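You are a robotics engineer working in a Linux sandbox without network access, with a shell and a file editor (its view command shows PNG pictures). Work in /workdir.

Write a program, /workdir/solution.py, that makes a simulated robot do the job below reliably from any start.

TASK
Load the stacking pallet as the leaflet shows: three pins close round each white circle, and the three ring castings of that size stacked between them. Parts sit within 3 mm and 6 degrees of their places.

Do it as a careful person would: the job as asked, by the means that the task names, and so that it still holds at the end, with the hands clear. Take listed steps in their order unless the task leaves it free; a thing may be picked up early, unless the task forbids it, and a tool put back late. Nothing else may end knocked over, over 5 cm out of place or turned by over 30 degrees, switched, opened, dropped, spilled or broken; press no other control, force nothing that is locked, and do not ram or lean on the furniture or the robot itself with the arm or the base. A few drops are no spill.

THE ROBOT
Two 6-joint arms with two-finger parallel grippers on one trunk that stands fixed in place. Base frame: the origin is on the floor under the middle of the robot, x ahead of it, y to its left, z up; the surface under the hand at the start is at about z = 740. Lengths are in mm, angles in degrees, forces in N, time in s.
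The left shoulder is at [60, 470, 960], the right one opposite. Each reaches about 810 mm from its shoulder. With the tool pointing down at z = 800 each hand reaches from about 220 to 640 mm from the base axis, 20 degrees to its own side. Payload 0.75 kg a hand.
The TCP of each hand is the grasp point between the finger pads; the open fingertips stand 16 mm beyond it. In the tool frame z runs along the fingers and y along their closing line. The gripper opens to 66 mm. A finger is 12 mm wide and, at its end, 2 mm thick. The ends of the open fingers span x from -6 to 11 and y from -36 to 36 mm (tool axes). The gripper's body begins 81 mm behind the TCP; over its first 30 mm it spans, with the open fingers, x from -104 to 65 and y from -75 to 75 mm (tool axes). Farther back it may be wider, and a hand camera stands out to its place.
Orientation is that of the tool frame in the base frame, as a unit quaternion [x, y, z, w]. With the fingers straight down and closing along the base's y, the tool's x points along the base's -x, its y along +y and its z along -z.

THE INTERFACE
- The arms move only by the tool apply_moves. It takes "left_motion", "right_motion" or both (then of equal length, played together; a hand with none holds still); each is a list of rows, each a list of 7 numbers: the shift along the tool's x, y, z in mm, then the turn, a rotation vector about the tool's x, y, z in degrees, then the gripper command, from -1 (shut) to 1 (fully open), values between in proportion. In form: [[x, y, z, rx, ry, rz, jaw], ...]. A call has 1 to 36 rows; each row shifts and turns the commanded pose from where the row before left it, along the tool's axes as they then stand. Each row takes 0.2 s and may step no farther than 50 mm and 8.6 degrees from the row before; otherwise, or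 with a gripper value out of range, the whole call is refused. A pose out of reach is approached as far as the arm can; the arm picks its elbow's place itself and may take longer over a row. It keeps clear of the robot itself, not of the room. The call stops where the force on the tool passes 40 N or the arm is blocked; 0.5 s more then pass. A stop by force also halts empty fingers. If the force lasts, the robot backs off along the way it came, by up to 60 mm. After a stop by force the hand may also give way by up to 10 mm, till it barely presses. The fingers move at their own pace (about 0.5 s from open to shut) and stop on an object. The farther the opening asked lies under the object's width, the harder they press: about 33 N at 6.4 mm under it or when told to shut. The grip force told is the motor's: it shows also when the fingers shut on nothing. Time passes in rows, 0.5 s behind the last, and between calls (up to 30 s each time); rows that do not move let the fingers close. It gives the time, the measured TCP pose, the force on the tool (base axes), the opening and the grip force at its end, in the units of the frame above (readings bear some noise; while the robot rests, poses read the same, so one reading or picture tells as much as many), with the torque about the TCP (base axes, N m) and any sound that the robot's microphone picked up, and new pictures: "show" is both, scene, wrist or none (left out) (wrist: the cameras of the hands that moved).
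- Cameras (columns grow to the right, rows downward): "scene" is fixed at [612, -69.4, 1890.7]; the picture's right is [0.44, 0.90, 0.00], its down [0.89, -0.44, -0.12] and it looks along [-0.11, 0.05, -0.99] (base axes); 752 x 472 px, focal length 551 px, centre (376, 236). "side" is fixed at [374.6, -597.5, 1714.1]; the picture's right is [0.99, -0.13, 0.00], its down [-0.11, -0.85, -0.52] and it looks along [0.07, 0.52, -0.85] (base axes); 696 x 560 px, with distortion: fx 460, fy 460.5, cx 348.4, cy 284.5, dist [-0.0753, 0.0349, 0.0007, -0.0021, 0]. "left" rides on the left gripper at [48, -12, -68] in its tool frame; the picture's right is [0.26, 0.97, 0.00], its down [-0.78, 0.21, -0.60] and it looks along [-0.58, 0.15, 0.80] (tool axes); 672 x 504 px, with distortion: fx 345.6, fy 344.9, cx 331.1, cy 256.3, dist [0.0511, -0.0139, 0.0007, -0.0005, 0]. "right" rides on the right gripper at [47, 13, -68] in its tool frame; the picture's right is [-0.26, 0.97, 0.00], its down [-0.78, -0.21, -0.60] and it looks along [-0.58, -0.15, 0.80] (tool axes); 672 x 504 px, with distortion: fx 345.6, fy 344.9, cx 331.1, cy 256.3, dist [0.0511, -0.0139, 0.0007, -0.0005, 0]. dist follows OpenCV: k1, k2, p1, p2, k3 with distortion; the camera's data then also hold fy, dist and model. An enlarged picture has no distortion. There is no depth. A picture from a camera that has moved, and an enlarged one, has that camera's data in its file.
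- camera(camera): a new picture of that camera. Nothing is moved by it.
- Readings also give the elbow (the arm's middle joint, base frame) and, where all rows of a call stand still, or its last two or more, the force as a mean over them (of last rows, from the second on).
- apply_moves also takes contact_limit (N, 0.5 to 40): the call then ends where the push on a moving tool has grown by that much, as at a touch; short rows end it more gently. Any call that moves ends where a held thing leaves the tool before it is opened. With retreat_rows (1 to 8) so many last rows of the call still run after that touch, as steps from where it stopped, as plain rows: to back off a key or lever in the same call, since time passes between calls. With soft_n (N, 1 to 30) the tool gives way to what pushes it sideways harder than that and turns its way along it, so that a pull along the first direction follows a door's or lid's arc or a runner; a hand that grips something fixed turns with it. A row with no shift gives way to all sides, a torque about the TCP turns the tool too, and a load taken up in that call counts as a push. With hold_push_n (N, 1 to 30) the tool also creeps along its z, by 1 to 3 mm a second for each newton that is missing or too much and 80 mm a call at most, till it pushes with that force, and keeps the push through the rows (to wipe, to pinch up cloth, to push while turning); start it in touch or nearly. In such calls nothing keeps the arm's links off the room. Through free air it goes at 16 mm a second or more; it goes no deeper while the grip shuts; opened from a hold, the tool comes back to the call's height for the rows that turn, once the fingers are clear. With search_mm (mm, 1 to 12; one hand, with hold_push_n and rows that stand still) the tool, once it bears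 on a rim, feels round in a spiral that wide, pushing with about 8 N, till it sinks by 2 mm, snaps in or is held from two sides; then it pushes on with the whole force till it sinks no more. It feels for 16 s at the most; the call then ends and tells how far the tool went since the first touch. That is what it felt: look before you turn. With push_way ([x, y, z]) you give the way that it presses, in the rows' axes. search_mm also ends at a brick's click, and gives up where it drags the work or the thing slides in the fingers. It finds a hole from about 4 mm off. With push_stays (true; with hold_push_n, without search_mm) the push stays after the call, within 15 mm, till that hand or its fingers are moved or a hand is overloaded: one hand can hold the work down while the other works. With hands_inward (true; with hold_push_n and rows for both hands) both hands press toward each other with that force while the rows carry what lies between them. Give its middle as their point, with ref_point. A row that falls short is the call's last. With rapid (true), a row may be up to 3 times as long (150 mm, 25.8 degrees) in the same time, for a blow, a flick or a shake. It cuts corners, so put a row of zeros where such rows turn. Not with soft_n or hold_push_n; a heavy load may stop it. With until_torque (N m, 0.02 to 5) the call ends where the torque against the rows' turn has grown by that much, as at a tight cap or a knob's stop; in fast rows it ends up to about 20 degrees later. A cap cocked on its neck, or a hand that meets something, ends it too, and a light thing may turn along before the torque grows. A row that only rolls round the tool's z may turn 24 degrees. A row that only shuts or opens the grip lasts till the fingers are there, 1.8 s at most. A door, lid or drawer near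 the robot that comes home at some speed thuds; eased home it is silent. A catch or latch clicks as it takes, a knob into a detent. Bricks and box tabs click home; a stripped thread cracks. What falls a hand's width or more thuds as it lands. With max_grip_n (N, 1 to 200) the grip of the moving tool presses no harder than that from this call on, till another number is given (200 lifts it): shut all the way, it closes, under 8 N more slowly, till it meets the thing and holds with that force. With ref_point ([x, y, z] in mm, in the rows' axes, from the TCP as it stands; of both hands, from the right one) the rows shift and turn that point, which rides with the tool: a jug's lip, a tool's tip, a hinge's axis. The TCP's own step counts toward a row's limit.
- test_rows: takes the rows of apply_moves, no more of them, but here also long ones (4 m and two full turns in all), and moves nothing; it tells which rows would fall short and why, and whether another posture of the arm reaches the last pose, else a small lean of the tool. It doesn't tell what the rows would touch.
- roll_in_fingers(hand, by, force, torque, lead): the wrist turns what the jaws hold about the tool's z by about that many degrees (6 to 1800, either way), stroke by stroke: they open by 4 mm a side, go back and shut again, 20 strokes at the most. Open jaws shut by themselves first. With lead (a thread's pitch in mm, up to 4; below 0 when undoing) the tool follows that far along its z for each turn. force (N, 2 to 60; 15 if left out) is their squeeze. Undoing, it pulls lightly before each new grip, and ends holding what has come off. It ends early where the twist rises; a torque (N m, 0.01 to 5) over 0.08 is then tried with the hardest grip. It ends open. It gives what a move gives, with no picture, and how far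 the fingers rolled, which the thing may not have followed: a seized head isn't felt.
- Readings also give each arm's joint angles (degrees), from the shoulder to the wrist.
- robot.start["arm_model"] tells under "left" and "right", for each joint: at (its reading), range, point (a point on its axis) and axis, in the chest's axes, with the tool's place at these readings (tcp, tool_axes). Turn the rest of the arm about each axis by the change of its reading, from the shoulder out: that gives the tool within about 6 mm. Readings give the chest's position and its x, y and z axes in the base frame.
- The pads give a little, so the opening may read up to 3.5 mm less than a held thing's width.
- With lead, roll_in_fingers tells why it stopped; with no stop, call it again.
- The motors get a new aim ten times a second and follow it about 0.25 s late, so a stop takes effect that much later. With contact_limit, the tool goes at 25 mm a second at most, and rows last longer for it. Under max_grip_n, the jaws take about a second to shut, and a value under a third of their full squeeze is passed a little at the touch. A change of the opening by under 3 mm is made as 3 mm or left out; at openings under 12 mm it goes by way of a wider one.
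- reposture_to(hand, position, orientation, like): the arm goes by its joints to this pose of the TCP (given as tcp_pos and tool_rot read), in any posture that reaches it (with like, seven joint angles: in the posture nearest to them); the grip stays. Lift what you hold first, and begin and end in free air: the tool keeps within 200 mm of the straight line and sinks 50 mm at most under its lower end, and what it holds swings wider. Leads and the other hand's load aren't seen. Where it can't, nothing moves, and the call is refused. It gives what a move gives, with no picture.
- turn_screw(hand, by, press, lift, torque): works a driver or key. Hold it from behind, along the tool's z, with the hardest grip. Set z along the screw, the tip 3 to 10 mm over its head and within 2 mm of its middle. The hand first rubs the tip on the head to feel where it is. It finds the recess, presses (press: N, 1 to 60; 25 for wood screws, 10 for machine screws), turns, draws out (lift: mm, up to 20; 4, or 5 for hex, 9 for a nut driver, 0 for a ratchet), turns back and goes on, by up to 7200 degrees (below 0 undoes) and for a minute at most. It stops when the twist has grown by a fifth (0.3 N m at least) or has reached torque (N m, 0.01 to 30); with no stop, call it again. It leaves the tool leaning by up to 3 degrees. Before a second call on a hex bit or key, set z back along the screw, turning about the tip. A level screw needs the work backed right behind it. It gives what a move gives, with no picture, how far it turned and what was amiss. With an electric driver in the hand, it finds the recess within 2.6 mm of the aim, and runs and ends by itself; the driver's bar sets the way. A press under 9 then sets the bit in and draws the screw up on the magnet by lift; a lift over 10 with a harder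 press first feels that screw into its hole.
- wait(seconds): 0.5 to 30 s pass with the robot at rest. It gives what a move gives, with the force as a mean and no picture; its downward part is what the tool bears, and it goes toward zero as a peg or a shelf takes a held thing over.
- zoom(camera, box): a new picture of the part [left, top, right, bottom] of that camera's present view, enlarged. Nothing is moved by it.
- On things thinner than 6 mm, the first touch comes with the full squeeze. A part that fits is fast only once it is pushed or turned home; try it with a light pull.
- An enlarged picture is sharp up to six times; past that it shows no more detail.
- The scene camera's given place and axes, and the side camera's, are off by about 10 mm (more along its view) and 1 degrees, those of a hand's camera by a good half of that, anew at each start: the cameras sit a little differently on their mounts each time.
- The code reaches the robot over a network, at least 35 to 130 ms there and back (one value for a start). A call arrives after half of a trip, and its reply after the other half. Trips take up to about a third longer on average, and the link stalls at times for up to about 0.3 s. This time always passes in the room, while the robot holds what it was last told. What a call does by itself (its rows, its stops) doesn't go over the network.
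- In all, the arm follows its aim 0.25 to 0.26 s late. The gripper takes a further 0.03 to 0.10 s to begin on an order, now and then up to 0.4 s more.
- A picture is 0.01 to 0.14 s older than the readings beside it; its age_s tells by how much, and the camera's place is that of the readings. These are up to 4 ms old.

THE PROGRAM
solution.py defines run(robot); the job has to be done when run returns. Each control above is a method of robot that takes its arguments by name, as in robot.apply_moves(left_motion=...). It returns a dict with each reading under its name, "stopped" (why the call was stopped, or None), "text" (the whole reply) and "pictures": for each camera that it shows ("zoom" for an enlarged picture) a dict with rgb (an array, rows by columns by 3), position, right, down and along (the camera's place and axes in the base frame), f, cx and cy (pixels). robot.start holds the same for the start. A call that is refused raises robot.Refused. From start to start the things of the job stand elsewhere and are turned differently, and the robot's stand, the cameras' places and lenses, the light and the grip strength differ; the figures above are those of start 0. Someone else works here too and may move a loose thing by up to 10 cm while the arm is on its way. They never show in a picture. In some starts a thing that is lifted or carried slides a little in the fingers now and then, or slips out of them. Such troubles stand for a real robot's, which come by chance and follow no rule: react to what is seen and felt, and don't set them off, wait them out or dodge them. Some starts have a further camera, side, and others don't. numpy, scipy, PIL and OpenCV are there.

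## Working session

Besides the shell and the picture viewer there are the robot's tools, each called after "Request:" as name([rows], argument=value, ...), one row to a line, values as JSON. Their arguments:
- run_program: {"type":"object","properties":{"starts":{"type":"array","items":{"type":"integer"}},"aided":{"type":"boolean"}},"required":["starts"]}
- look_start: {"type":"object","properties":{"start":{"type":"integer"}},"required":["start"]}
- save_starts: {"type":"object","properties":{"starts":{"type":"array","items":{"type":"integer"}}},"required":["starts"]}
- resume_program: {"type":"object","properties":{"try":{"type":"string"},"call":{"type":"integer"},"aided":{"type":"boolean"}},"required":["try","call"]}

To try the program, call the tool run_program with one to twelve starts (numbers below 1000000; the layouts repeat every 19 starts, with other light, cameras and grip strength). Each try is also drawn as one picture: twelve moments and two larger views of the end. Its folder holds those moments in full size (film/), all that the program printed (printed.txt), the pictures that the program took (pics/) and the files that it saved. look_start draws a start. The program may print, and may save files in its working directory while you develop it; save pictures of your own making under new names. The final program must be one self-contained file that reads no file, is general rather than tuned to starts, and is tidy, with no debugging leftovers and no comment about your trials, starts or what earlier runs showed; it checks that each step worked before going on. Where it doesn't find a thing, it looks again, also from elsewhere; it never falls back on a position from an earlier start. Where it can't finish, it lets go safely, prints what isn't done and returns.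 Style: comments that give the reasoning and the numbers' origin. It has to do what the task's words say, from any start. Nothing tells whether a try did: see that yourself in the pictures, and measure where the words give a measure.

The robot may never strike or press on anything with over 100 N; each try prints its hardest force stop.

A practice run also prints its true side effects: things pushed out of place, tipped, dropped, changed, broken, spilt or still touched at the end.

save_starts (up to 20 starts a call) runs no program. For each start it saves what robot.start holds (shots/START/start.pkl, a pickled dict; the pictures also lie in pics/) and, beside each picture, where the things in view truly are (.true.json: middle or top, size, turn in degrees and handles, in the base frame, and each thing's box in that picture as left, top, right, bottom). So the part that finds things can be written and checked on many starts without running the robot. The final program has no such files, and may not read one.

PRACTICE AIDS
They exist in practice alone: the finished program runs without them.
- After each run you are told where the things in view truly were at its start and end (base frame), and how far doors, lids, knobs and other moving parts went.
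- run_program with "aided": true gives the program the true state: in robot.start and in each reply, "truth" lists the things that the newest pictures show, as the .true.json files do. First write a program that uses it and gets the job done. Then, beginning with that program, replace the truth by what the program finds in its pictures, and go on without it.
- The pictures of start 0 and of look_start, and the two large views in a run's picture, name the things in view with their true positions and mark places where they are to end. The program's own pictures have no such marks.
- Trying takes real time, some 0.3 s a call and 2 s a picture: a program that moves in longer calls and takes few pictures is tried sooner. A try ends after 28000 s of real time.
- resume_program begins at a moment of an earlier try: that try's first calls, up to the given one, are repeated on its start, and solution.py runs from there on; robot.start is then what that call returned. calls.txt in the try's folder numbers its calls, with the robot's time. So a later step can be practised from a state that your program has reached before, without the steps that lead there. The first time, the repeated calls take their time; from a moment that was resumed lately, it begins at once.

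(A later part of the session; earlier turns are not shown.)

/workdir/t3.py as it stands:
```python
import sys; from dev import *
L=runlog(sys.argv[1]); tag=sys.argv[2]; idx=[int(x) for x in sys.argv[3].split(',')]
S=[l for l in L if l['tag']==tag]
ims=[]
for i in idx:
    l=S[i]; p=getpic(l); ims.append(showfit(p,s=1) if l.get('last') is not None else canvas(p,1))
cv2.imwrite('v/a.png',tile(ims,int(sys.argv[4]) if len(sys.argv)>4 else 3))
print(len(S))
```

Request:
run_program(starts=[33,36,37,38,39,40,41,42])

```text
start 33: the program ran to its end; ended at 1452 s after 719 calls; force stops 0; side effects: none; picture: runs/029_start33/film.png
truly, at the start (base frame, mm): locating pin middle [390.0, -203.0, 781.0], turned -107.0 degrees; locating pin middle [377.0, -245.0, 781.0], turned -107.0 degrees; locating pin middle [365.0, -287.0, 781.0], turned -107.0 degrees; locating pin middle [432.0, -215.0, 781.0], turned -107.0 degrees; locating pin middle [419.0, -257.0, 781.0], turned -107.0 degrees; locating pin middle [407.0, -300.0, 781.0], turned -107.0 degrees; locating pin middle [474.0, -228.0, 781.0], turned -107.0 degrees; locating pin middle [462.0, -270.0, 781.0], turned -107.0 degrees; locating pin middle [449.0, -312.0, 781.0], turned -107.0 degrees; large ring casting middle [337.0, 224.0, 748.0], turned -71.0 degrees; large ring casting middle [574.0, 407.0, 748.0], turned -60.0 degrees; large ring casting middle [474.0, -405.0, 748.0], turned -11.0 degrees; medium ring casting middle [362.0, 360.0, 748.0], turned -94.0 degrees; medium ring casting middle [464.0, 300.0, 748.0], turned -89.0 degrees; medium ring casting middle [651.0, -413.0, 748.0], turned -25.0 degrees; small ring casting middle [709.0, 377.0, 748.0], turned -115.0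 degrees
truly, at the end (base frame, mm): locating pin middle [501.0, -82.0, 784.0], turned -149.0 degrees; locating pin middle [501.0, -148.0, 784.0], turned -144.0 degrees; locating pin middle [558.0, -115.0, 784.0], turned -160.0 degrees; locating pin middle [564.0, -6.0, 784.0], turned -58.0 degrees; locating pin middle [498.0, 33.0, 784.0], turned -144.0 degrees; locating pin middle [498.0, -44.0, 784.0], turned -34.0 degrees; locating pin middle [495.0, 69.0, 784.0], turned -154.0 degrees; locating pin middle [495.0, 156.0, 784.0], turned 157.0 degrees; locating pin middle [570.0, 112.0, 784.0], turned -162.0 degrees; large ring casting middle [213.0, 165.0, 782.0], turned -30.0 degrees; large ring casting middle [520.0, 112.0, 772.0], turned -135.0 degrees; large ring casting middle [521.0, 112.0, 788.0], turned 50.0 degrees; medium ring casting middle [362.0, 360.0, 748.0], turned -94.0 degrees; medium ring casting middle [464.0, 300.0, 748.0], turned -89.0 degrees; medium ring casting middle [651.0, -413.0, 748.0], turned -25.0 degrees; small ring casting middle [709.0, 377.0, 748.0], turned -115.0 degrees
FAKE DROP pin [463.7   4.2 831.7]
FAKE DROP lean pallet large ring [440.4 130.4]
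Setback: the large ring slipped out of the left hand
GUESS ring [ 855.1 -637.8  777.3    0.6    0. ] -> None
GUESS ring [ 855.1 -637.8  777.3    0.6    0. ] -> None
FAKE DROP lean pallet large ring [432.8 137.8]
Setback: the large ring slipped out of the left hand
GUESS ring [ 837.4 -631.8  781.7    0.6    0. ] -> None
GUESS ring [ 837.4 -631.8  781.7    0.6    0. ] -> None
FAKE DROP lean ring large ring [636.3 323.1]
Setback: the large ring slipped out of the left hand
GUESS ring [ 851.7 -633.1  780.7    0.6    0. ] -> None
GUESS ring [ 851.7 -633.1  780.7    0.6    0. ] -> None
Setback: no large ring is to be seen that a hand has room and reach to bring to its place
GUESS ring [ 832.1 -638.1  777.1    0.6    0. ] -> None
GUESS ring [ 832.1 -638.1  777.1    0.6    0. ] -> None
Setback: no large ring is to be seen that a hand has room and reach to bring to its place
GUESS ring [ 619.2 -658.7  762.3    0.6    0. ] -> None
GUESS ring [ 619.2 -658.7  762.3    0.6    0. ] -> None
GUESS ring [ 855.  -660.2  760.8    0.6    0. ] -> None
GUESS ring [ 855.  -660.2  760.8    0.6    0. ] -> None
Setback: no large ring is to be seen that a hand has room and reach to bring to its place
Stopped: no large ring came to its place
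Not done: a large ring is missing at circle 1
Not done: a medium ring is missing at circle 2
Not done: a medium ring is missing at circle 2
Not done: a medium ring is missing at circle 2
Not done: a small ring is missing at circle 3
Not done: a small ring is missing at circle 3
Not done: a small ring is missing at circle 3
END 11

start 36: the program ran to its end; ended at 1494 s after 590 calls; force stops 0; side effects: nest pin on the floor; picture: runs/029_start36/film.png
truly, at the start (base frame, mm): locating pin middle [353.0, -185.0, 781.0], turned -115.0 degrees; locating pin middle [334.0, -224.0, 781.0], turned -115.0 degrees; locating pin middle [315.0, -264.0, 781.0], turned -115.0 degrees; locating pin middle [393.0, -204.0, 781.0], turned -115.0 degrees; locating pin middle [374.0, -243.0, 781.0], turned -115.0 degrees; locating pin middle [355.0, -283.0, 781.0], turned -115.0 degrees; locating pin middle [433.0, -222.0, 781.0], turned -115.0 degrees; locating pin middle [414.0, -262.0, 781.0], turned -115.0 degrees; locating pin middle [395.0, -302.0, 781.0], turned -115.0 degrees; large ring casting middle [423.0, 216.0, 748.0], turned -61.0 degrees; large ring casting middle [563.0, 447.0, 748.0], turned -87.0 degrees; large ring casting middle [404.0, -403.0, 748.0], turned 101.0 degrees; medium ring casting middle [443.0, 378.0, 748.0], turned -72.0 degrees; medium ring casting middle [554.0, 332.0, 748.0], turned -80.0 degrees; medium ring casting middle [512.0, -399.0, 748.0], turned -10.0 degrees; small ring casting middle [781.0, 373.0, 748.0], turned -122.0 degrees
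truly, at the end (base frame, mm): locating pin middle [570.0, 112.0, 784.0], turned -121.0 degrees; locating pin middle [501.0, -82.0, 784.0], turned -50.0 degrees; locating pin middle [558.0, -115.0, 784.0], turned -179.0 degrees; locating pin middle [564.0, -6.0, 784.0], turned -56.0 degrees; locating pin middle [498.0, -44.0, 784.0], turned -173.0 degrees; locating pin middle [498.0, 32.0, 784.0], turned -147.0 degrees; locating pin middle [495.0, 69.0, 784.0], turned -150.0 degrees; locating pin middle [495.0, 155.0, 784.0], turned -122.0 degrees; large ring casting middle [472.0, 256.0, 748.0], turned -61.0 degrees; large ring casting middle [563.0, 447.0, 748.0], turned -87.0 degrees; large ring casting middle [404.0, -403.0, 748.0], turned 101.0 degrees; medium ring casting middle [443.0, 378.0, 748.0], turned -72.0 degrees; medium ring casting middle [554.0, 332.0, 748.0], turned -80.0 degrees; medium ring casting middle [512.0, -399.0, 748.0], turned -10.0 degrees; small ring casting middle [781.0, 373.0, 748.0], turned -122.0 degrees; small ring casting middle [672.0, -211.0, 748.0], turned -76.0 degrees
FAKE DROP pin [465.8  -6.  848.1]
Setback: the pin slipped out of the left hand
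GUESS lying [ 624.3 -210.6  747.    -1.5    1.6] -> None
GUESS lying [ 772.6 -192.9  747.     1.6    1.6] -> None
GUESS lying [ 771.2 -152.   747.     1.6    1.6] -> None
GUESS lying [ 772.7 -192.8  747.     1.6    1.6] -> None
GUESS lying [ 771.4 -148.5  747.     1.6    1.6] -> None
GUESS free [ 364.9 -276.   833. ] -> None
GUESS lying [ 623.5 -213.   747.    -1.5    1.6] -> None
GUESS lying [613.4 106.5 747.   -1.5   1.6] -> None
Setback: no pin is to be seen that a hand has room and reach to bring to its place
GUESS lying [ 772.9 -192.7  747.     1.6    1.6] -> None
GUESS lying [ 771.5 -152.4  747.     1.6    1.6] -> None
GUESS lying [ 172.7 -450.8  747.     1.6    1.6] -> None
GUESS lying [ 772.9 -192.8  747.     1.6    1.6] -> None
GUESS lying [ 771.5 -149.7  747.     1.6    1.6] -> None
GUESS lying [614.3  92.1 747.   -1.6   1.6] -> None
GUESS lying [609.9 162.2 747.    1.6   1.6] -> None
GUESS free [ 498.9 -139.2  835. ] -> None
Setback: no pin is to be seen that a hand has room and reach to bring to its place
GUESS lying [616.5 204.3 747.    1.5   1.6] -> None
GUESS lying [ 772.8 -192.7  747.     1.6    1.6] -> None
GUESS lying [ 771.3 -133.2  747.     1.6    1.6] -> None
GUESS lying [ 772.9 -192.8  747.     1.6    1.6] -> None
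GUESS lying [ 771.5 -158.4  747.     1.6    1.6] -> None
GUESS lying [615.5  88.2 747.   -1.5   1.6] -> None
GUESS lying [613.3 171.  747.    1.5   1.6] -> None
Setback: no pin is to be seen that a hand has room and reach to bring to its place
Stopped: no pin came to its place
Not done: a pin is missing at circle 3
Not done: a large ring is missing at circle 1
Not done: a large ring is missing at circle 1
Not done: a large ring is missing at circle 1
Not done: a medium ring is missing at circle 2
Not done: a medium ring is missing at circle 2
Not done: a medium ring is missing at circle 2
Not done: a small ring is missing at circle 3
Not done: a small ring is missing at circle 3
Not done: a small ring is missing at circle 3
END 8

start 37: the program ran to its end; ended at 1302 s after 634 calls; force stops 0; side effects: none; picture: runs/029_start37/film.png
truly, at the start (base frame, mm): locating pin middle [423.0, -233.0, 781.0], turned -75.0 degrees; locating pin middle [435.0, -276.0, 781.0], turned -75.0 degrees; locating pin middle [446.0, -318.0, 781.0], turned -75.0 degrees; locating pin middle [465.0, -222.0, 781.0], turned -75.0 degrees; locating pin middle [477.0, -264.0, 781.0], turned -75.0 degrees; locating pin middle [489.0, -307.0, 781.0], turned -75.0 degrees; locating pin middle [508.0, -210.0, 781.0], turned -75.0 degrees; locating pin middle [519.0, -253.0, 781.0], turned -75.0 degrees; locating pin middle [531.0, -295.0, 781.0], turned -75.0 degrees; large ring casting middle [399.0, 196.0, 748.0], turned 58.0 degrees; large ring casting middle [574.0, 417.0, 748.0], turned -66.0 degrees; large ring casting middle [426.0, -437.0, 748.0], turned -25.0 degrees; medium ring casting middle [451.0, 379.0, 748.0], turned 23.0 degrees; medium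 ring casting middle [533.0, 227.0, 748.0], turned -31.0 degrees; medium ring casting middle [593.0, -453.0, 748.0], turned 83.0 degrees; small ring casting middle [698.0, 397.0, 748.0], turned -111.0 degrees
truly, at the end (base frame, mm): locating pin middle [571.0, 112.0, 784.0], turned 10.0 degrees; locating pin middle [558.0, -115.0, 784.0], turned -10.0 degrees; locating pin middle [565.0, -6.0, 784.0], turned -99.0 degrees; locating pin middle [495.0, 155.0, 784.0], turned 38.0 degrees; locating pin middle [501.0, -148.0, 784.0], turned -64.0 degrees; locating pin middle [498.0, 32.0, 784.0], turned -100.0 degrees; locating pin middle [495.0, 69.0, 784.0], turned -10.0 degrees; locating pin middle [501.0, -82.0, 784.0], turned -26.0 degrees; locating pin middle [498.0, -44.0, 784.0], turned -96.0 degrees; large ring casting middle [520.0, 112.0, 788.0], turned -1.0 degrees; large ring casting middle [519.0, 111.0, 772.0], turned -131.0 degrees; large ring casting middle [520.0, 113.0, 804.0], turned 23.0 degrees; medium ring casting middle [522.0, -6.0, 804.0], turned 58.0 degrees; medium ring casting middle [521.0, -4.0, 788.0], turned -11.0 degrees; medium ring casting middle [520.0, -5.0, 772.0], turned -173.0 degrees; small ring casting middle [519.0, -114.0, 788.0], turned -175.0 degrees
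FAKE DROP pin [ 466.  -219.3  840.9]
Setback: the pin slipped out of the right hand
GUESS lying [ 615.  -164.4  747.    -1.6    1.6] -> None
GUESS block 5 -> ('block', array(5))
FAKE DROP lean pallet large ring [434.6  95.3]
Setback: the large ring slipped out of the left hand
FAKE DROP lean pallet large ring [429.6 -19.3]
Setback: the large ring slipped out of the left hand
FAKE DROP lean ring large ring [557.5 179.9]
Setback: the large ring slipped out of the left hand
END 18

start 38: the program ran to its end; ended at 525 s after 238 calls; force stops 0; side effects: none; picture: runs/029_start38/film.png
truly, at the start (base frame, mm): locating pin middle [330.0, -163.0, 781.0], turned -77.0 degrees; locating pin middle [340.0, -206.0, 781.0], turned -77.0 degrees; locating pin middle [350.0, -249.0, 781.0], turned -77.0 degrees; locating pin middle [373.0, -153.0, 781.0], turned -77.0 degrees; locating pin middle [383.0, -196.0, 781.0], turned -77.0 degrees; locating pin middle [393.0, -239.0, 781.0], turned -77.0 degrees; locating pin middle [416.0, -143.0, 781.0], turned -77.0 degrees; locating pin middle [426.0, -186.0, 781.0], turned -77.0 degrees; locating pin middle [436.0, -229.0, 781.0], turned -77.0 degrees; large ring casting middle [441.0, 275.0, 748.0], turned -93.0 degrees; large ring casting middle [592.0, 444.0, 748.0], turned 88.0 degrees; large ring casting middle [407.0, -435.0, 748.0], turned -32.0 degrees; medium ring casting middle [383.0, 383.0, 748.0], turned -121.0 degrees; medium ring casting middle [582.0, 312.0, 748.0], turned -65.0 degrees; medium ring casting middle [658.0, -398.0, 748.0], turned -22.0 degrees; small ring casting middle [709.0, 407.0, 748.0], turned -93.0 degrees
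truly, at the end (base frame, mm): locating pin middle [396.0, -109.0, 775.0], turned -77.0 degrees; locating pin middle [495.0, 69.0, 784.0], turned -9.0 degrees; locating pin middle [498.0, -44.0, 784.0], turned -5.0 degrees; locating pin middle [570.0, 112.0, 784.0], turned -101.0 degrees; locating pin middle [564.0, -6.0, 784.0], turned -27.0 degrees; locating pin middle [558.0, -115.0, 784.0], turned -20.0 degrees; locating pin middle [495.0, 156.0, 784.0], turned -9.0 degrees; locating pin middle [498.0, 33.0, 784.0], turned -12.0 degrees; locating pin middle [501.0, -82.0, 784.0], turned -121.0 degrees; large ring casting middle [441.0, 275.0, 748.0], turned -93.0 degrees; large ring casting middle [592.0, 444.0, 748.0], turned 88.0 degrees; large ring casting middle [407.0, -435.0, 748.0], turned -32.0 degrees; medium ring casting middle [383.0, 383.0, 748.0], turned -121.0 degrees; medium ring casting middle [582.0, 312.0, 748.0], turned -65.0 degrees; medium ring casting middle [658.0, -398.0, 748.0], turned -22.0 degrees; small ring casting middle [709.0, 407.0, 748.0], turned -93.0 degrees
FAKE DROP pin [ 398.  -104.9  904.5]
Setback: the pin slipped out of the left hand
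GUESS lying [386.1 -96.5 769.    2.4   1.6] -> None
GUESS lying [ 388.1 -138.   769.    -1.9    1.6] -> ('lying', array([ 390.6, -121.6,  798.5,   -2. ,    0.7]))
Setback: the pin is not where it was
GUESS lying [408.8 -67.7 769.    1.3   1.6] -> ('lying', array([ 390.8, -121.8,  799.1,   -2. ,    0.7]))
Setback: the pin is not where it was
GUESS lying [408.8 -67.2 769.    1.3   1.6] -> ('lying', array([411.2, -80.2, 745. ,   1.1,   2.6]))
Setback: no pin is to be seen that a hand has room and reach to bring to its place
Setback: no pin is to be seen that a hand has room and reach to bring to its place
Setback: no pin is to be seen that a hand has room and reach to bring to its place
Stopped: no pin came to its place
Not done: a pin is missing at circle 3
Not done: a large ring is missing at circle 1
Not done: a large ring is missing at circle 1
Not done: a large ring is missing at circle 1
Not done: a medium ring is missing at circle 2
Not done: a medium ring is missing at circle 2
Not done: a medium ring is missing at circle 2
Not done: a small ring is missing at circle 3
Not done: a small ring is missing at circle 3
Not done: a small ring is missing at circle 3
END 8

start 39: the program ran to its end; ended at 1493 s after 704 calls; force stops 1, the hardest at 40 N; side effects: none; picture: runs/029_start39/film.png
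truly, at the start (base frame, mm): locating pin middle [453.0, -223.0, 781.0], turned -82.0 degrees; locating pin middle [459.0, -267.0, 781.0], turned -82.0 degrees; locating pin middle [465.0, -310.0, 781.0], turned -82.0 degrees; locating pin middle [496.0, -217.0, 781.0], turned -82.0 degrees; locating pin middle [502.0, -260.0, 781.0], turned -82.0 degrees; locating pin middle [509.0, -304.0, 781.0], turned -82.0 degrees; locating pin middle [540.0, -211.0, 781.0], turned -82.0 degrees; locating pin middle [546.0, -254.0, 781.0], turned -82.0 degrees; locating pin middle [552.0, -298.0, 781.0], turned -82.0 degrees; large ring casting middle [436.0, 231.0, 748.0], turned -90.0 degrees; large ring casting middle [580.0, 385.0, 748.0], turned -50.0 degrees; large ring casting middle [464.0, -443.0, 748.0], turned -102.0 degrees; medium ring casting middle [329.0, 381.0, 748.0], turned -76.0 degrees; medium ring casting middle [546.0, 244.0, 748.0], turned -38.0 degrees; medium ring casting middle [651.0, -404.0, 748.0], turned -37.0 degrees; small ring casting middle [751.0, 392.0, 748.0], turned -85.0 degrees
truly, at the end (base frame, mm): locating pin middle [570.0, 112.0, 784.0], turned 4.0 degrees; locating pin middle [564.0, -6.0, 784.0], turned -17.0 degrees; locating pin middle [558.0, -115.0, 784.0], turned -8.0 degrees; locating pin middle [495.0, 156.0, 784.0], turned -37.0 degrees; locating pin middle [498.0, 33.0, 784.0], turned -8.0 degrees; locating pin middle [501.0, -148.0, 784.0], turned -66.0 degrees; locating pin middle [495.0, 69.0, 784.0], turned -8.0 degrees; locating pin middle [498.0, -44.0, 784.0], turned -16.0 degrees; locating pin middle [501.0, -81.0, 784.0], turned -33.0 degrees; large ring casting middle [520.0, 111.0, 772.0], turned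 -30.0 degrees; large ring casting middle [520.0, 111.0, 788.0], turned 149.0 degrees; large ring casting middle [519.0, 113.0, 804.0], turned -29.0 degrees; medium ring casting middle [521.0, -5.0, 804.0], turned 27.0 degrees; medium ring casting middle [519.0, -6.0, 788.0], turned -24.0 degrees; medium ring casting middle [521.0, -7.0, 772.0], turned 53.0 degrees; small ring casting middle [520.0, -114.0, 788.0], turned -122.0 degrees
FAKE DROP pin [464.2   1.1 826. ]
Setback: the pin slipped out of the left hand
GUESS lying [491.4  58.5 771.    1.1   1.6] -> None
GUESS pallet 12 -> ('pallet', array(12))
FAKE DROP lean pallet large ring [434.6 175.7]
Setback: the large ring slipped out of the left hand
Setback: the large ring is not where it was
FAKE DROP lean ring large ring [371.3 247. ]
Setback: the large ring slipped out of the left hand
FAKE DROP lean pallet large ring [427.8   4. ]
Setback: the large ring slipped out of the left hand
CUT left stopped in row 1 (left hand): the force on the tool passed its limit at 40 N (the readings [] 23.2 [311.3 263.3 758.1]
Setback: the fingers did not close on the large ring
RECENTRE medium ring (1, 2) [-2.  -1.4 -0. ] cost 0.5
RECENTRE small ring (2, 1) [-2.3 -0.9 -0. ] cost 0.7
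END 18

start 40: the program ran to its end; ended at 1380 s after 613 calls; force stops 0; side effects: none; picture: runs/029_start40/film.png
truly, at the start (base frame, mm): locating pin middle [347.0, -207.0, 781.0], turned -94.0 degrees; locating pin middle [344.0, -251.0, 781.0], turned -94.0 degrees; locating pin middle [341.0, -295.0, 781.0], turned -94.0 degrees; locating pin middle [391.0, -210.0, 781.0], turned -94.0 degrees; locating pin middle [388.0, -254.0, 781.0], turned -94.0 degrees; locating pin middle [385.0, -298.0, 781.0], turned -94.0 degrees; locating pin middle [435.0, -213.0, 781.0], turned -94.0 degrees; locating pin middle [432.0, -257.0, 781.0], turned -94.0 degrees; locating pin middle [429.0, -301.0, 781.0], turned -94.0 degrees; large ring casting middle [350.0, 234.0, 748.0], turned -67.0 degrees; large ring casting middle [589.0, 408.0, 748.0], turned 7.0 degrees; large ring casting middle [356.0, -442.0, 748.0], turned -62.0 degrees; medium ring casting middle [352.0, 382.0, 748.0], turned -80.0 degrees; medium ring casting middle [489.0, 239.0, 748.0], turned -52.0 degrees; medium ring casting middle [617.0, -410.0, 748.0], turned 1.0 degrees; small ring casting middle [704.0, 394.0, 748.0], turned -64.0 degrees
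truly, at the end (base frame, mm): locating pin middle [558.0, -115.0, 784.0], turned -178.0 degrees; locating pin middle [498.0, -44.0, 784.0], turned -162.0 degrees; locating pin middle [501.0, -82.0, 784.0], turned -10.0 degrees; locating pin middle [495.0, 155.0, 784.0], turned 175.0 degrees; locating pin middle [498.0, 32.0, 784.0], turned -128.0 degrees; locating pin middle [501.0, -148.0, 784.0], turned -26.0 degrees; locating pin middle [570.0, 112.0, 784.0], turned -140.0 degrees; locating pin middle [495.0, 68.0, 784.0], turned -126.0 degrees; locating pin middle [565.0, -6.0, 784.0], turned -125.0 degrees; large ring casting middle [520.0, 112.0, 788.0], turned 28.0 degrees; large ring casting middle [519.0, 111.0, 772.0], turned -174.0 degrees; large ring casting middle [520.0, 113.0, 804.0], turned -85.0 degrees; medium ring casting middle [521.0, -5.0, 804.0], turned -38.0 degrees; medium ring casting middle [520.0, -6.0, 788.0], turned -27.0 degrees; medium ring casting middle [520.0, -7.0, 772.0], turned 103.0 degrees; small ring casting middle [520.0, -113.0, 788.0], turned -23.0 degrees
STRAIN left 1.811385608519214 [-44.5  76.3   0.7  -1.3  76.9   4.4] [575.2 -10.4 921.7]
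FAKE DROP pin [561.    2.5 918.3]
Setback: the pin slipped out of the left hand
STRAIN left 1.6534184817893345 [-42.2  74.    5.4  -2.5  74.8   6.1] [ 170.   660.6 1040. ]
GUESS lying [582.9 -73.6 771.   -1.2   1.6] -> None
GUESS lying [ 617.9 -171.8  747.    -1.5    1.6] -> None
GUESS free [555.5   8.5 835. ] -> ('free', array([555.3,   8.6, 835. ]))
FAKE DROP lean pallet large ring [419.7  49.8]
Setback: the large ring slipped out of the left hand
FAKE DROP lean pallet large ring [418.7  50.7]
Setback: the large ring slipped out of the left hand
FAKE DROP lean pallet large ring [435.6  44.2]
Setback: the large ring slipped out of the left hand
END 18

start 41: the program ran to its end; ended at 494 s after 223 calls; force stops 0; side effects: none; picture: runs/029_start41/film.png
truly, at the start (base frame, mm): locating pin middle [302.0, -293.0, 781.0], turned -65.0 degrees; locating pin middle [320.0, -333.0, 781.0], turned -65.0 degrees; locating pin middle [338.0, -373.0, 781.0], turned -65.0 degrees; locating pin middle [342.0, -275.0, 781.0], turned -65.0 degrees; locating pin middle [360.0, -315.0, 781.0], turned -65.0 degrees; locating pin middle [378.0, -355.0, 781.0], turned -65.0 degrees; locating pin middle [382.0, -257.0, 781.0], turned -65.0 degrees; locating pin middle [400.0, -297.0, 781.0], turned -65.0 degrees; locating pin middle [418.0, -337.0, 781.0], turned -65.0 degrees; large ring casting middle [413.0, 155.0, 748.0], turned -82.0 degrees; large ring casting middle [580.0, 285.0, 748.0], turned -50.0 degrees; large ring casting middle [443.0, -524.0, 748.0], turned 16.0 degrees; medium ring casting middle [406.0, 274.0, 748.0], turned -99.0 degrees; medium ring casting middle [594.0, 138.0, 748.0], turned 98.0 degrees; medium ring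 casting middle [593.0, -533.0, 748.0], turned -22.0 degrees; small ring casting middle [730.0, 266.0, 748.0], turned -72.0 degrees
truly, at the end (base frame, mm): locating pin middle [558.0, -215.0, 784.0], turned -14.0 degrees; locating pin middle [495.0, -32.0, 784.0], turned -108.0 degrees; locating pin middle [570.0, 12.0, 784.0], turned -42.0 degrees; locating pin middle [501.0, -182.0, 784.0], turned -91.0 degrees; locating pin middle [564.0, -106.0, 784.0], turned -120.0 degrees; locating pin middle [425.0, -284.0, 747.0], turned 27.0 degrees; locating pin middle [498.0, -144.0, 784.0], turned -67.0 degrees; locating pin middle [498.0, -67.0, 784.0], turned -105.0 degrees; locating pin middle [495.0, 56.0, 784.0], turned -87.0 degrees; large ring casting middle [413.0, 155.0, 748.0], turned -82.0 degrees; large ring casting middle [580.0, 285.0, 748.0], turned -50.0 degrees; large ring casting middle [443.0, -524.0, 748.0], turned 16.0 degrees; medium ring casting middle [406.0, 274.0, 748.0], turned -99.0 degrees; medium ring casting middle [594.0, 138.0, 748.0], turned 98.0 degrees; medium ring casting middle [593.0, -533.0, 748.0], turned -22.0 degrees; small ring casting middle [730.0, 266.0, 748.0], turned -72.0 degrees
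STRAIN left 1.5044023817071746 [-58.8  66.5   9.9  -0.3 105.1 -58.5] [ 170.3  660.3 1040. ]
FAKE DROP pin [ 408.8 -287.6  903.4]
Setback: the pin slipped out of the right hand
GUESS lying [ 433.5 -313.8  747.    -1.1    1.6] -> ('lying', array([ 433.5, -313.8,  747. ,   -1.1,    1.6]))
Setback: the block is not where it was
Setback: no pin is to be seen that a hand has room and reach to bring to its place
Setback: no pin is to be seen that a hand has room and reach to bring to its place
Setback: no pin is to be seen that a hand has room and reach to bring to its place
Stopped: no pin came to its place
Not done: a pin is missing at circle 3
Not done: a large ring is missing at circle 1
Not done: a large ring is missing at circle 1
Not done: a large ring is missing at circle 1
Not done: a medium ring is missing at circle 2
Not done: a medium ring is missing at circle 2
Not done: a medium ring is missing at circle 2
Not done: a small ring is missing at circle 3
Not done: a small ring is missing at circle 3
Not done: a small ring is missing at circle 3
END 8

start 42: the program ran to its end; ended at 1437 s after 670 calls; force stops 0; side effects: none; picture: runs/029_start42/film.png
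truly, at the start (base frame, mm): locating pin middle [422.0, -195.0, 781.0], turned -108.0 degrees; locating pin middle [409.0, -237.0, 781.0], turned -108.0 degrees; locating pin middle [395.0, -279.0, 781.0], turned -108.0 degrees; locating pin middle [464.0, -208.0, 781.0], turned -108.0 degrees; locating pin middle [451.0, -250.0, 781.0], turned -108.0 degrees; locating pin middle [437.0, -292.0, 781.0], turned -108.0 degrees; locating pin middle [506.0, -222.0, 781.0], turned -108.0 degrees; locating pin middle [493.0, -264.0, 781.0], turned -108.0 degrees; locating pin middle [479.0, -306.0, 781.0], turned -108.0 degrees; large ring casting middle [330.0, 204.0, 748.0], turned 51.0 degrees; large ring casting middle [577.0, 429.0, 748.0], turned -56.0 degrees; large ring casting middle [448.0, -424.0, 748.0], turned -3.0 degrees; medium ring casting middle [350.0, 369.0, 748.0], turned -119.0 degrees; medium ring casting middle [501.0, 295.0, 748.0], turned -60.0 degrees; medium ring casting middle [671.0, -428.0, 748.0], turned -149.0 degrees; small ring casting middle [724.0, 399.0, 748.0], turned -116.0 degrees
truly, at the end (base frame, mm): locating pin middle [565.0, -6.0, 784.0], turned -26.0 degrees; locating pin middle [501.0, -148.0, 784.0], turned -119.0 degrees; locating pin middle [558.0, -115.0, 784.0], turned -160.0 degrees; locating pin middle [498.0, 32.0, 784.0], turned -34.0 degrees; locating pin middle [501.0, -82.0, 784.0], turned -48.0 degrees; locating pin middle [498.0, -44.0, 784.0], turned -165.0 degrees; locating pin middle [495.0, 68.0, 784.0], turned -150.0 degrees; locating pin middle [495.0, 155.0, 784.0], turned -89.0 degrees; locating pin middle [571.0, 112.0, 784.0], turned -146.0 degrees; large ring casting middle [520.0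, 112.0, 772.0], turned -28.0 degrees; large ring casting middle [521.0, 113.0, 788.0], turned -121.0 degrees; large ring casting middle [521.0, 112.0, 804.0], turned 112.0 degrees; medium ring casting middle [521.0, -5.0, 788.0], turned 74.0 degrees; medium ring casting middle [522.0, -7.0, 804.0], turned -22.0 degrees; medium ring casting middle [520.0, -6.0, 772.0], turned -126.0 degrees; small ring casting middle [519.0, -115.0, 788.0], turned -169.0 degrees
FAKE DROP pin [ 485.5 -281.4  901.8]
Setback: the pin slipped out of the right hand
GUESS lying [ 502.4 -343.8  769.    -1.3    1.6] -> None
GUESS lying [ 510.2 -372.4  747.    -1.3    1.6] -> None
GUESS free [ 485.4 -279.4  833. ] -> ('free', array([ 485.6, -278.9,  833. ]))
FAKE DROP lean ring large ring [612.7 302.7]
Setback: the large ring slipped out of the left hand
FAKE DROP lean ring large ring [481.4 261.3]
Setback: the large ring slipped out of the left hand
FAKE DROP lean ring medium ring [573.9 291.6]
Setback: the medium ring slipped out of the left hand
RECENTRE small ring (2, 1) [-2.3 -0.6 -0. ] cost 0.8
Setback: no small ring is to be seen that a hand has room and reach to bring to its place
END 18
```

```bash
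cd /workdir; grep -B14 -A8 "CUT" runs/029_start39/dev.txt | cut -c1-170; echo; grep -B3 -A8 "no small ring" runs/029_start42/dev.txt | cut -c1-170; echo; grep -A14 "^GUESS lying" runs/029_start41/dev.txt | cut -c1-170 | head -30; grep -c leaning runs/029_*/dev.txt
```

```text
  survey 0.84 [(1, 650.0, -399.0), (1, 546.0, 249.0), (2, 635.0, -217.0), (2, 739.0, 303.0), (2, 751.0, 398.0), (0, 464.0, -437.0), (1, 328.0, 387.0), (0, 372.0, 249.0), 
plan large ring (0, 0) cost 0.5 left tilt 12 depth 10 free [436. 237. 756.] -> stack [0 0]
  ring 74 0.94 [-0.2  0.2] [-0.5 -0.6 -0.2]
  ring 53 0.95 [0.  0.1] [-0.  0.  0.]
  grip at [-0.2 -1.  -0.1]
  lifted 14.0 [-0.3  1.2 26.3]
  held 57 1.0 [ 1.1 -0.4] [-0.1  0.2 -0.8] 
FAKE DROP lean pallet large ring [427.8   4. ]
Setback: the large ring slipped out of the left hand
  survey 0.84 [(0, 342.0, 250.0), (0, 293.0, 5.0), (1, 650.0, -399.0), (1, 546.0, 249.0), (2, 739.0, 303.0), (2, 635.0, -217.0), (2, 751.0, 398.0), (0, 464.0, -437.0), (1
plan large ring (0, 0) cost 0.7 left tilt 12 depth 10 free [342.2 249.7 756. ] -> stack [0 0]
  ring 112 1.0 [-0.1 -0. ] [ 0.3 -0.4 -0.1]
  ring 92 0.99 [ 0. -0.] [-0.1 -0.   0. ]
  grip at [ 1.1 -0.6 -0.3]
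CUT left stopped in row 1 (left hand): the force on the tool passed its limit at 40 N (the readings [] 23.2 [311.3 263.3 758.1]
  opening 23.2
Setback: the fingers did not close on the large ring
  survey 0.84 [(0, 340.0, 248.0), (0, 293.0, 5.0), (1, 650.0, -399.0), (1, 546.0, 249.0), (2, 635.0, -217.0), (2, 750.0, 398.0), (2, 739.0, 303.0), (1, 328.0, 387.0), (0,
plan large ring (0, 0) cost 0.9 left tilt 18 depth 9 free [292.8   5.5 756. ] -> stack [0 0]
  ring 95 1.0 [0. 0.] [ 1.6 -0.5  0. ]
  ring 67 0.97 [ 0.1 -0. ] [-0.1  0.   0. ]
  grip at [ 0.4 -0.1 -0.1]
  lifted 14.4 [-0.7  0.6 24.7]

  sprang [ 0.4 -0.8  0.3]
  pallet False 56 0.56 [ 0. -0.  0.] [-0.1  0.  -0.1]
  placed 69 0.75 [ 0.2 -0.3] [-1.  -0.2 -0.8]
Setback: no small ring is to be seen that a hand has room and reach to bring to its place
  survey 0.81 [(2, 600.0, 241.0)]
plan small ring (2, 2) cost 2.3 left tilt 18 depth 9 free [600.1 241.4 756. ] -> free [380.   0. 756.]
  ring 114 1.0 [ 0.1 -0.1] [-1.9  0.1 -0. ]
  ring 97 0.98 [ 0. -0.] [-0.  -0.1  0. ]
  grip at [ 0.6  0.3 -0.2]
  lifted 13.2 [ 1.1  1.4 26.4]
  held 78 0.94 [-0.3  0. ] [0.3 0.9 0. ] 
  held 79 0.95 [-0.1 -0.1] [-0. -0.  0.] 

GUESS lying [ 433.5 -313.8  747.    -1.1    1.6] -> ('lying', array([ 433.5, -313.8,  747. ,   -1.1,    1.6]))
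plan pin 1 cost 2.9 right tilt 36 depth 26 block 6 -> pallet 1
  block 14 0.93   block 15 1.0 [-1.6] [-3.3  0.2]
  block 8 1.0   by pin 61 0.87 [-0.7  0.6] [ 3.   2.9 -1.1]
  grip at [ 0.  -0.4 -1.5]
  lifted 13.0 [-2.3  1.  29.5]
  held 63 0.82 [-0.5 -0.6] [-0.2  0.2  0.7] 
  held 66 0.86 [0.1 0. ] [-0.2 -0.  -0. ] 
  pallet True 132 0.85 [ 0.6 -0.5 -0.5] [-1.9 -1.6  1.3]
  held 70 0.91 [ 0.1 -0. ] [-0.1 -0.   0. ] 
  pallet False 88 0.8 [-0.1  0.2  0. ] [-0.6 -0.7 -0. ]
  feel [ 0.2 -0.3 -6.4]
  push [ -0.1  -0.2 -12.8]
  home [  0.7  -0.2 -15.6]
  sprang [-1.7 -1.1 -4.7]
runs/029_start33/dev.txt:192
runs/029_start36/dev.txt:0
runs/029_start37/dev.txt:2
runs/029_start38/dev.txt:0
runs/029_start39/dev.txt:1
runs/029_start40/dev.txt:0
runs/029_start41/dev.txt:0
runs/029_start42/dev.txt:6
```

```bash
cd /workdir && grep -E "^[A-Z]|^plan|loose|slope|standing" runs/029_start38/dev.txt | sed -n '/FAKE/,$p' | grep -v "^plan pin [0-9] cost.*block\|Not done" | cut -c1-170 | head -70; python3 t3.py runs/029_start38 loose 0,1,2,3 2
```

```text
FAKE DROP pin [ 398.  -104.9  904.5]
Setback: the pin slipped out of the left hand
  block 14 1.0   block 14 1.0     slope 0 16 0.27 90
    slope 0 21 0.32 90
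    slope 22 16 0.28 115
    slope 22 21 0.31 64
    slope -22 17 0.27 54
    slope -22 19 0.32 117
    slope 45 22 0.26 130
    slope 45 21 0.23 45
    slope -45 15 0.25 51
    slope -45 18 0.32 129
  loose lying 21 0.32 [ 445.3 -133.7  752. ] [ 59.2 -37.3 -17. ] lean 90
    slope 0 16 0.19 90
    slope 0 16 0.3 90
    slope 22 13 0.23 112
    slope 22 17 0.32 67
    slope -22 17 0.25 63
    slope -22 24 0.35 125
    slope 45 18 0.31 143
    slope 45 19 0.21 35
    slope -45 39 0.43 36
    slope -45 20 0.24 139
  loose lying 39 0.43 [ 401.8 -103.6  798.9] [15.7 -7.1 29.9] lean 36
GUESS lying [386.1 -96.5 769.    2.4   1.6] -> None
    slope 0 25 0.4 90
    slope 0 21 0.29 90
    slope 22 23 0.38 112
    slope 22 26 0.46 66
    slope -22 39 0.43 56
    slope -22 38 0.45 125
    slope 45 38 0.45 152
    slope 45 26 0.38 37
    slope -45 58 0.64 41
    slope -45 44 0.59 139
  loose lying 58 0.64 [ 390.7 -121.3  798. ] [ 2.6 16.7 29. ] lean 41
GUESS lying [ 388.1 -138.   769.    -1.9    1.6] -> ('lying', array([ 390.6, -121.6,  798.5,   -2. ,    0.7]))
plan pin 0 cost 1.1 right tilt -48 depth 20 lying [ 390.6 -121.6  798.5   -2.     0.7] -> free [ 430. -325.  811.]
  block 2 0.67   block 1 0.06     slope 0 15 0.18 90
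    slope 0 13 0.15 90
    slope 22 15 0.18 117
    slope 22 14 0.17 66
    slope -22 23 0.25 47
    slope -22 21 0.25 126
    slope 45 23 0.27 144
    slope 45 25 0.27 25
    slope -45 29 0.32 28
    slope -45 24 0.32 147
  loose lying 29 0.32 [ 393.9 -121.2  797.8] [ 3.3  0.3 -0.6] lean 28
Setback: the pin is not where it was
    slope 0 23 0.37 90
    slope 0 26 0.37 90
    slope 22 39 0.53 133
    slope 22 39 0.43 54
    slope -22 22 0.38 64
    slope -22 22 0.37 113
    slope 45 45 0.61 140
    slope 45 62 0.68 40
    slope -45 32 0.38 22
    slope -45 35 0.42 153
  loose lying 62 0.68 [ 391.2 -121.   796.9] [-17.5 -53.3  27.9] lean 40
GUESS lying [408.8 -67.7 769.    1.3   1.6] -> ('lying', array([ 390.8, -121.8,  799.1,   -2. ,    0.7]))
plan pin 0 cost 1.2 right tilt -48 depth 20 lying [ 390.8 -121.8  799.1   -2.     0.7] -> free [ 430. -325.  811.]
  block 3 1.0   block 2 0.13     slope 0 17 0.2 90
    slope 0 16 0.19 90
    slope 22 17 0.2 116
    slope 22 14 0.17 67
    slope -22 25 0.27 47
    slope -22 22 0.26 125
    slope 45 26 0.31 145
7
```

View /workdir/v/a.png

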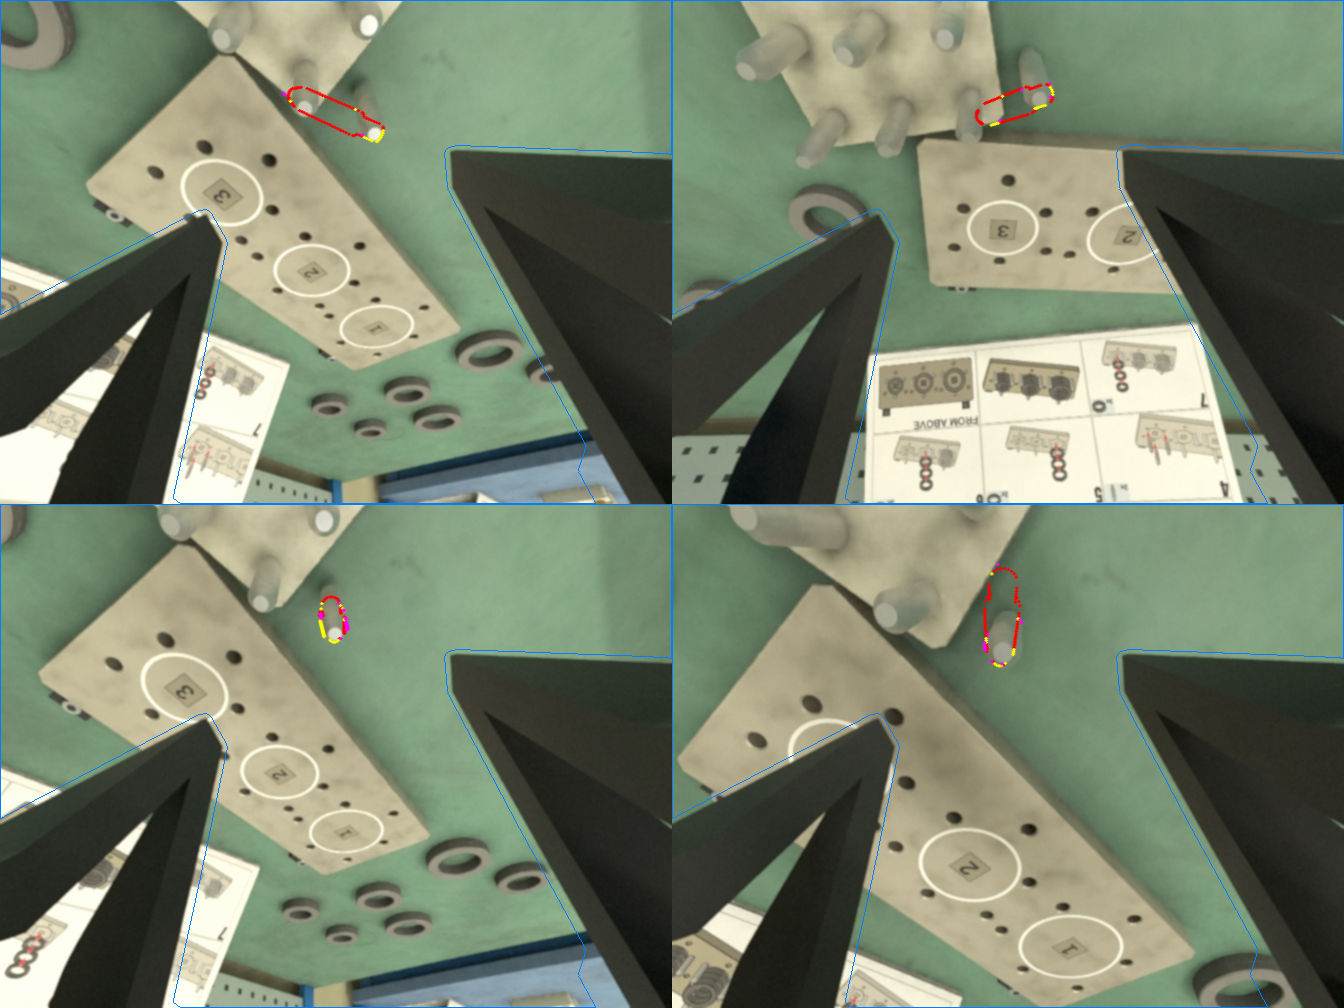

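```bash
cd /workdir && grep -B4 -A7 "leaning" runs/029_start37/dev.txt runs/029_start39/dev.txt runs/029_start42/dev.txt -h | cut -c1-150 | head -70; grep -B3 -A1 "block is not" runs/029_start41/dev.txt | cut -c1-150
```

```text
  survey 0.82 [(1, 453.0, 386.0), (2, 694.0, 201.0), (2, 700.0, 404.0), (2, 641.0, -229.0), (0, 428.0, -431.0), (1, 594.0, -447.0), (1, 536.0, 233.0),
plan large ring (0, 1) cost 0.2 left tilt 18 depth 9 free [553.1 299.4 756. ] -> stack [0 1]
  no ring 37 0.44
  no ring 36 0.42
  leaning 107 1.0 [549.4 300.4 765.4] [-12.9   2.2   0. ]
  leaning 85 0.99 [549.4 300.1 765.6] [-13.    2.6   0. ]
  grip at [ 1.7  0.2 -0.7]
  lifted 13.6 [-0.5 -0.5 25.7]
  held 44 0.96 [ 0.1 -0.3] [-0.1  0.1 -0.1] 
  held 43 0.93 [-0.  -0.1] [ 0.  -0.1 -0.1] 
  pallet True 81 0.84 [-0.2 -0.  -0.2] [-0.5 -0.5  0.9]
  held 43 0.96 [ 0.1 -0.1] [-0.  0.  0.] 
  pallet True 61 0.67 [ 0.  -0.1  0. ] [ 0.7  0.7 -0.1]
--
  survey 0.84 [(0, 436.0, 237.0), (0, 388.0, 82.0), (1, 650.0, -399.0), (1, 546.0, 249.0), (2, 635.0, -217.0), (0, 464.0, -437.0), (2, 739.0, 303.0), 
plan large ring (0, 0) cost 0.2 left tilt 12 depth 10 free [387.6  82.3 756. ] -> stack [0 0]
  ring 111 1.0 [-0.1 -0.1] [-0.6  0.3 -0.1]
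  no ring 0 0.0
  leaning 6 0.05 [381.6  87.3 757. ] [14.5  2.   0. ]
Setback: the large ring is not where it was
  survey 0.84 [(0, 436.0, 237.0), (0, 346.0, 167.0), (1, 650.0, -399.0), (1, 546.0, 249.0), (2, 635.0, -217.0), (2, 739.0, 303.0), (2, 750.0, 398.0), 
plan large ring (0, 0) cost 0.3 left tilt 12 depth 10 free [346.4 166.8 756. ] -> stack [0 0]
  ring 111 1.0 [ 0.1 -0. ] [-0.4  0.4 -0. ]
  ring 92 1.0 [-0.  0.] [0.1 0.  0. ]
  grip at [-0.7  0.9 -0.1]
  lifted 13.8 [-2.   1.7 25.6]
--
  no ring 37 0.33
  no ring 37 0.33
  no ring 57 0.49
  no ring 7 0.06
  leaning 114 0.89 [482.9 267.7 767.8] [15.  -7.2  0. ]
  leaning 89 0.87 [483.3 267.9 767.7] [15.3 -7.   0. ]
  grip at [1.  2.3 0.8]
  lifted 13.9 [-0.8 -0.1 25.2]
  held 63 0.82 [-0.1  0. ] [-0.4 -0.1 -0. ] 
  held 75 0.95 [-0.1 -0. ] [ 0.1  0.1 -0.1] 
  pallet True 150 0.83 [-0.1 -0.1  0.1] [-0.8 -1.1  0.5]
  held 71 0.91 [-0.1 -0. ] [-0. -0. -0.] 
  pallet True 119 0.86 [-0.1 -0.   0. ] [-0.1  0.2 -0.2]
--
  placed 78 0.86 [-0.2 -0.2] [ 0.3 -0.1 -0.4]
plan large ring (0, 1) cost 0.1 left tilt 18 depth 9 free [613.5 282.9 756. ] -> stack [0 1]
  no ring 23 0.34
  no ring 20 0.29
  leaning 94 0.98 [608.4 284.  766.4] [-14.5   3.9   0. ]
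  leaning 79 0.98 [608.5 283.6 766.5] [-14.9   3.6   0. ]
  grip at [ 1.8  0.  -0. ]
  lifted 13.9 [-1.3  0.9 22.9]
  held 71 0.96 [-0.8 -0.4] [1.1 0.4 0.6] 
  held 68 0.91 [ 0.  -0.1] [ 0.1 -0.  -0.1] 
  pallet False 77 0.87 [-0.1  0.  -0.2] [-0.2 -0.1  0.5]
  held 66 0.89 [0.  0.1] [-0.  0. -0.] 
  pallet False 85 0.86 [-0.1 -0.   0. ] [ 0.4 -0.1 -0.3]
--
plan medium ring (1, 1) cost 2.2 left tilt 30 depth 9 free [586.9 273.7 756. ] -> stack [1 1]
  no ring 32 0.27
  no ring 24 0.21
  no ring 50 0.43
  leaning 122 0.92 [580.8 275.2 766.6] [-17.7  -8.6   0. ]
  leaning 96 0.83 [581.5 274.6 767.3] [-17.3  -8.8   0. ]
  grip at [ 3.5 -1.   1.9]
  lifted 13.9 [ 1.6  0.7 29.3]
  held 72 0.88 [1.8 2.4] [ 1.  -0.6 -0.2] 
  held 73 0.88 [-0.2 -0. ] [-0.1  0.  -0.2] 
  pallet True 135 0.85 [-0.2 -0.   0.2] [ 0.6 -0.7 -0.3]
  held 72 0.88 [-0.2 -0.1] [-0.1 -0.  -0. ] 
  pallet True 86 0.83 [-0.2 -0.1  0.1] [ 0.2 -0.2  0.2]
  pallet False 74 0.8 [-0.1  0.   0. ] [ 0.2  0.3 -0. ]
  pin 65 0.96 [-0.2 -0. ] [-0.2  0.5 -0.4]
plan pin 2 cost 0.9 right tilt 24 depth 26 block 1 -> pallet 2
  block 11 1.0   block 11 1.0 Setback: the block is not where it was
  survey 0.76 [(0, 573.0, 288.0), (0, 406.0, 157.0), (1, 587.0, 140.0), (1, 399.0, 277.0), (2, 724.0, 269.0), (2, 653.0, -357.0), (2, 686.0, 174.0), (
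```

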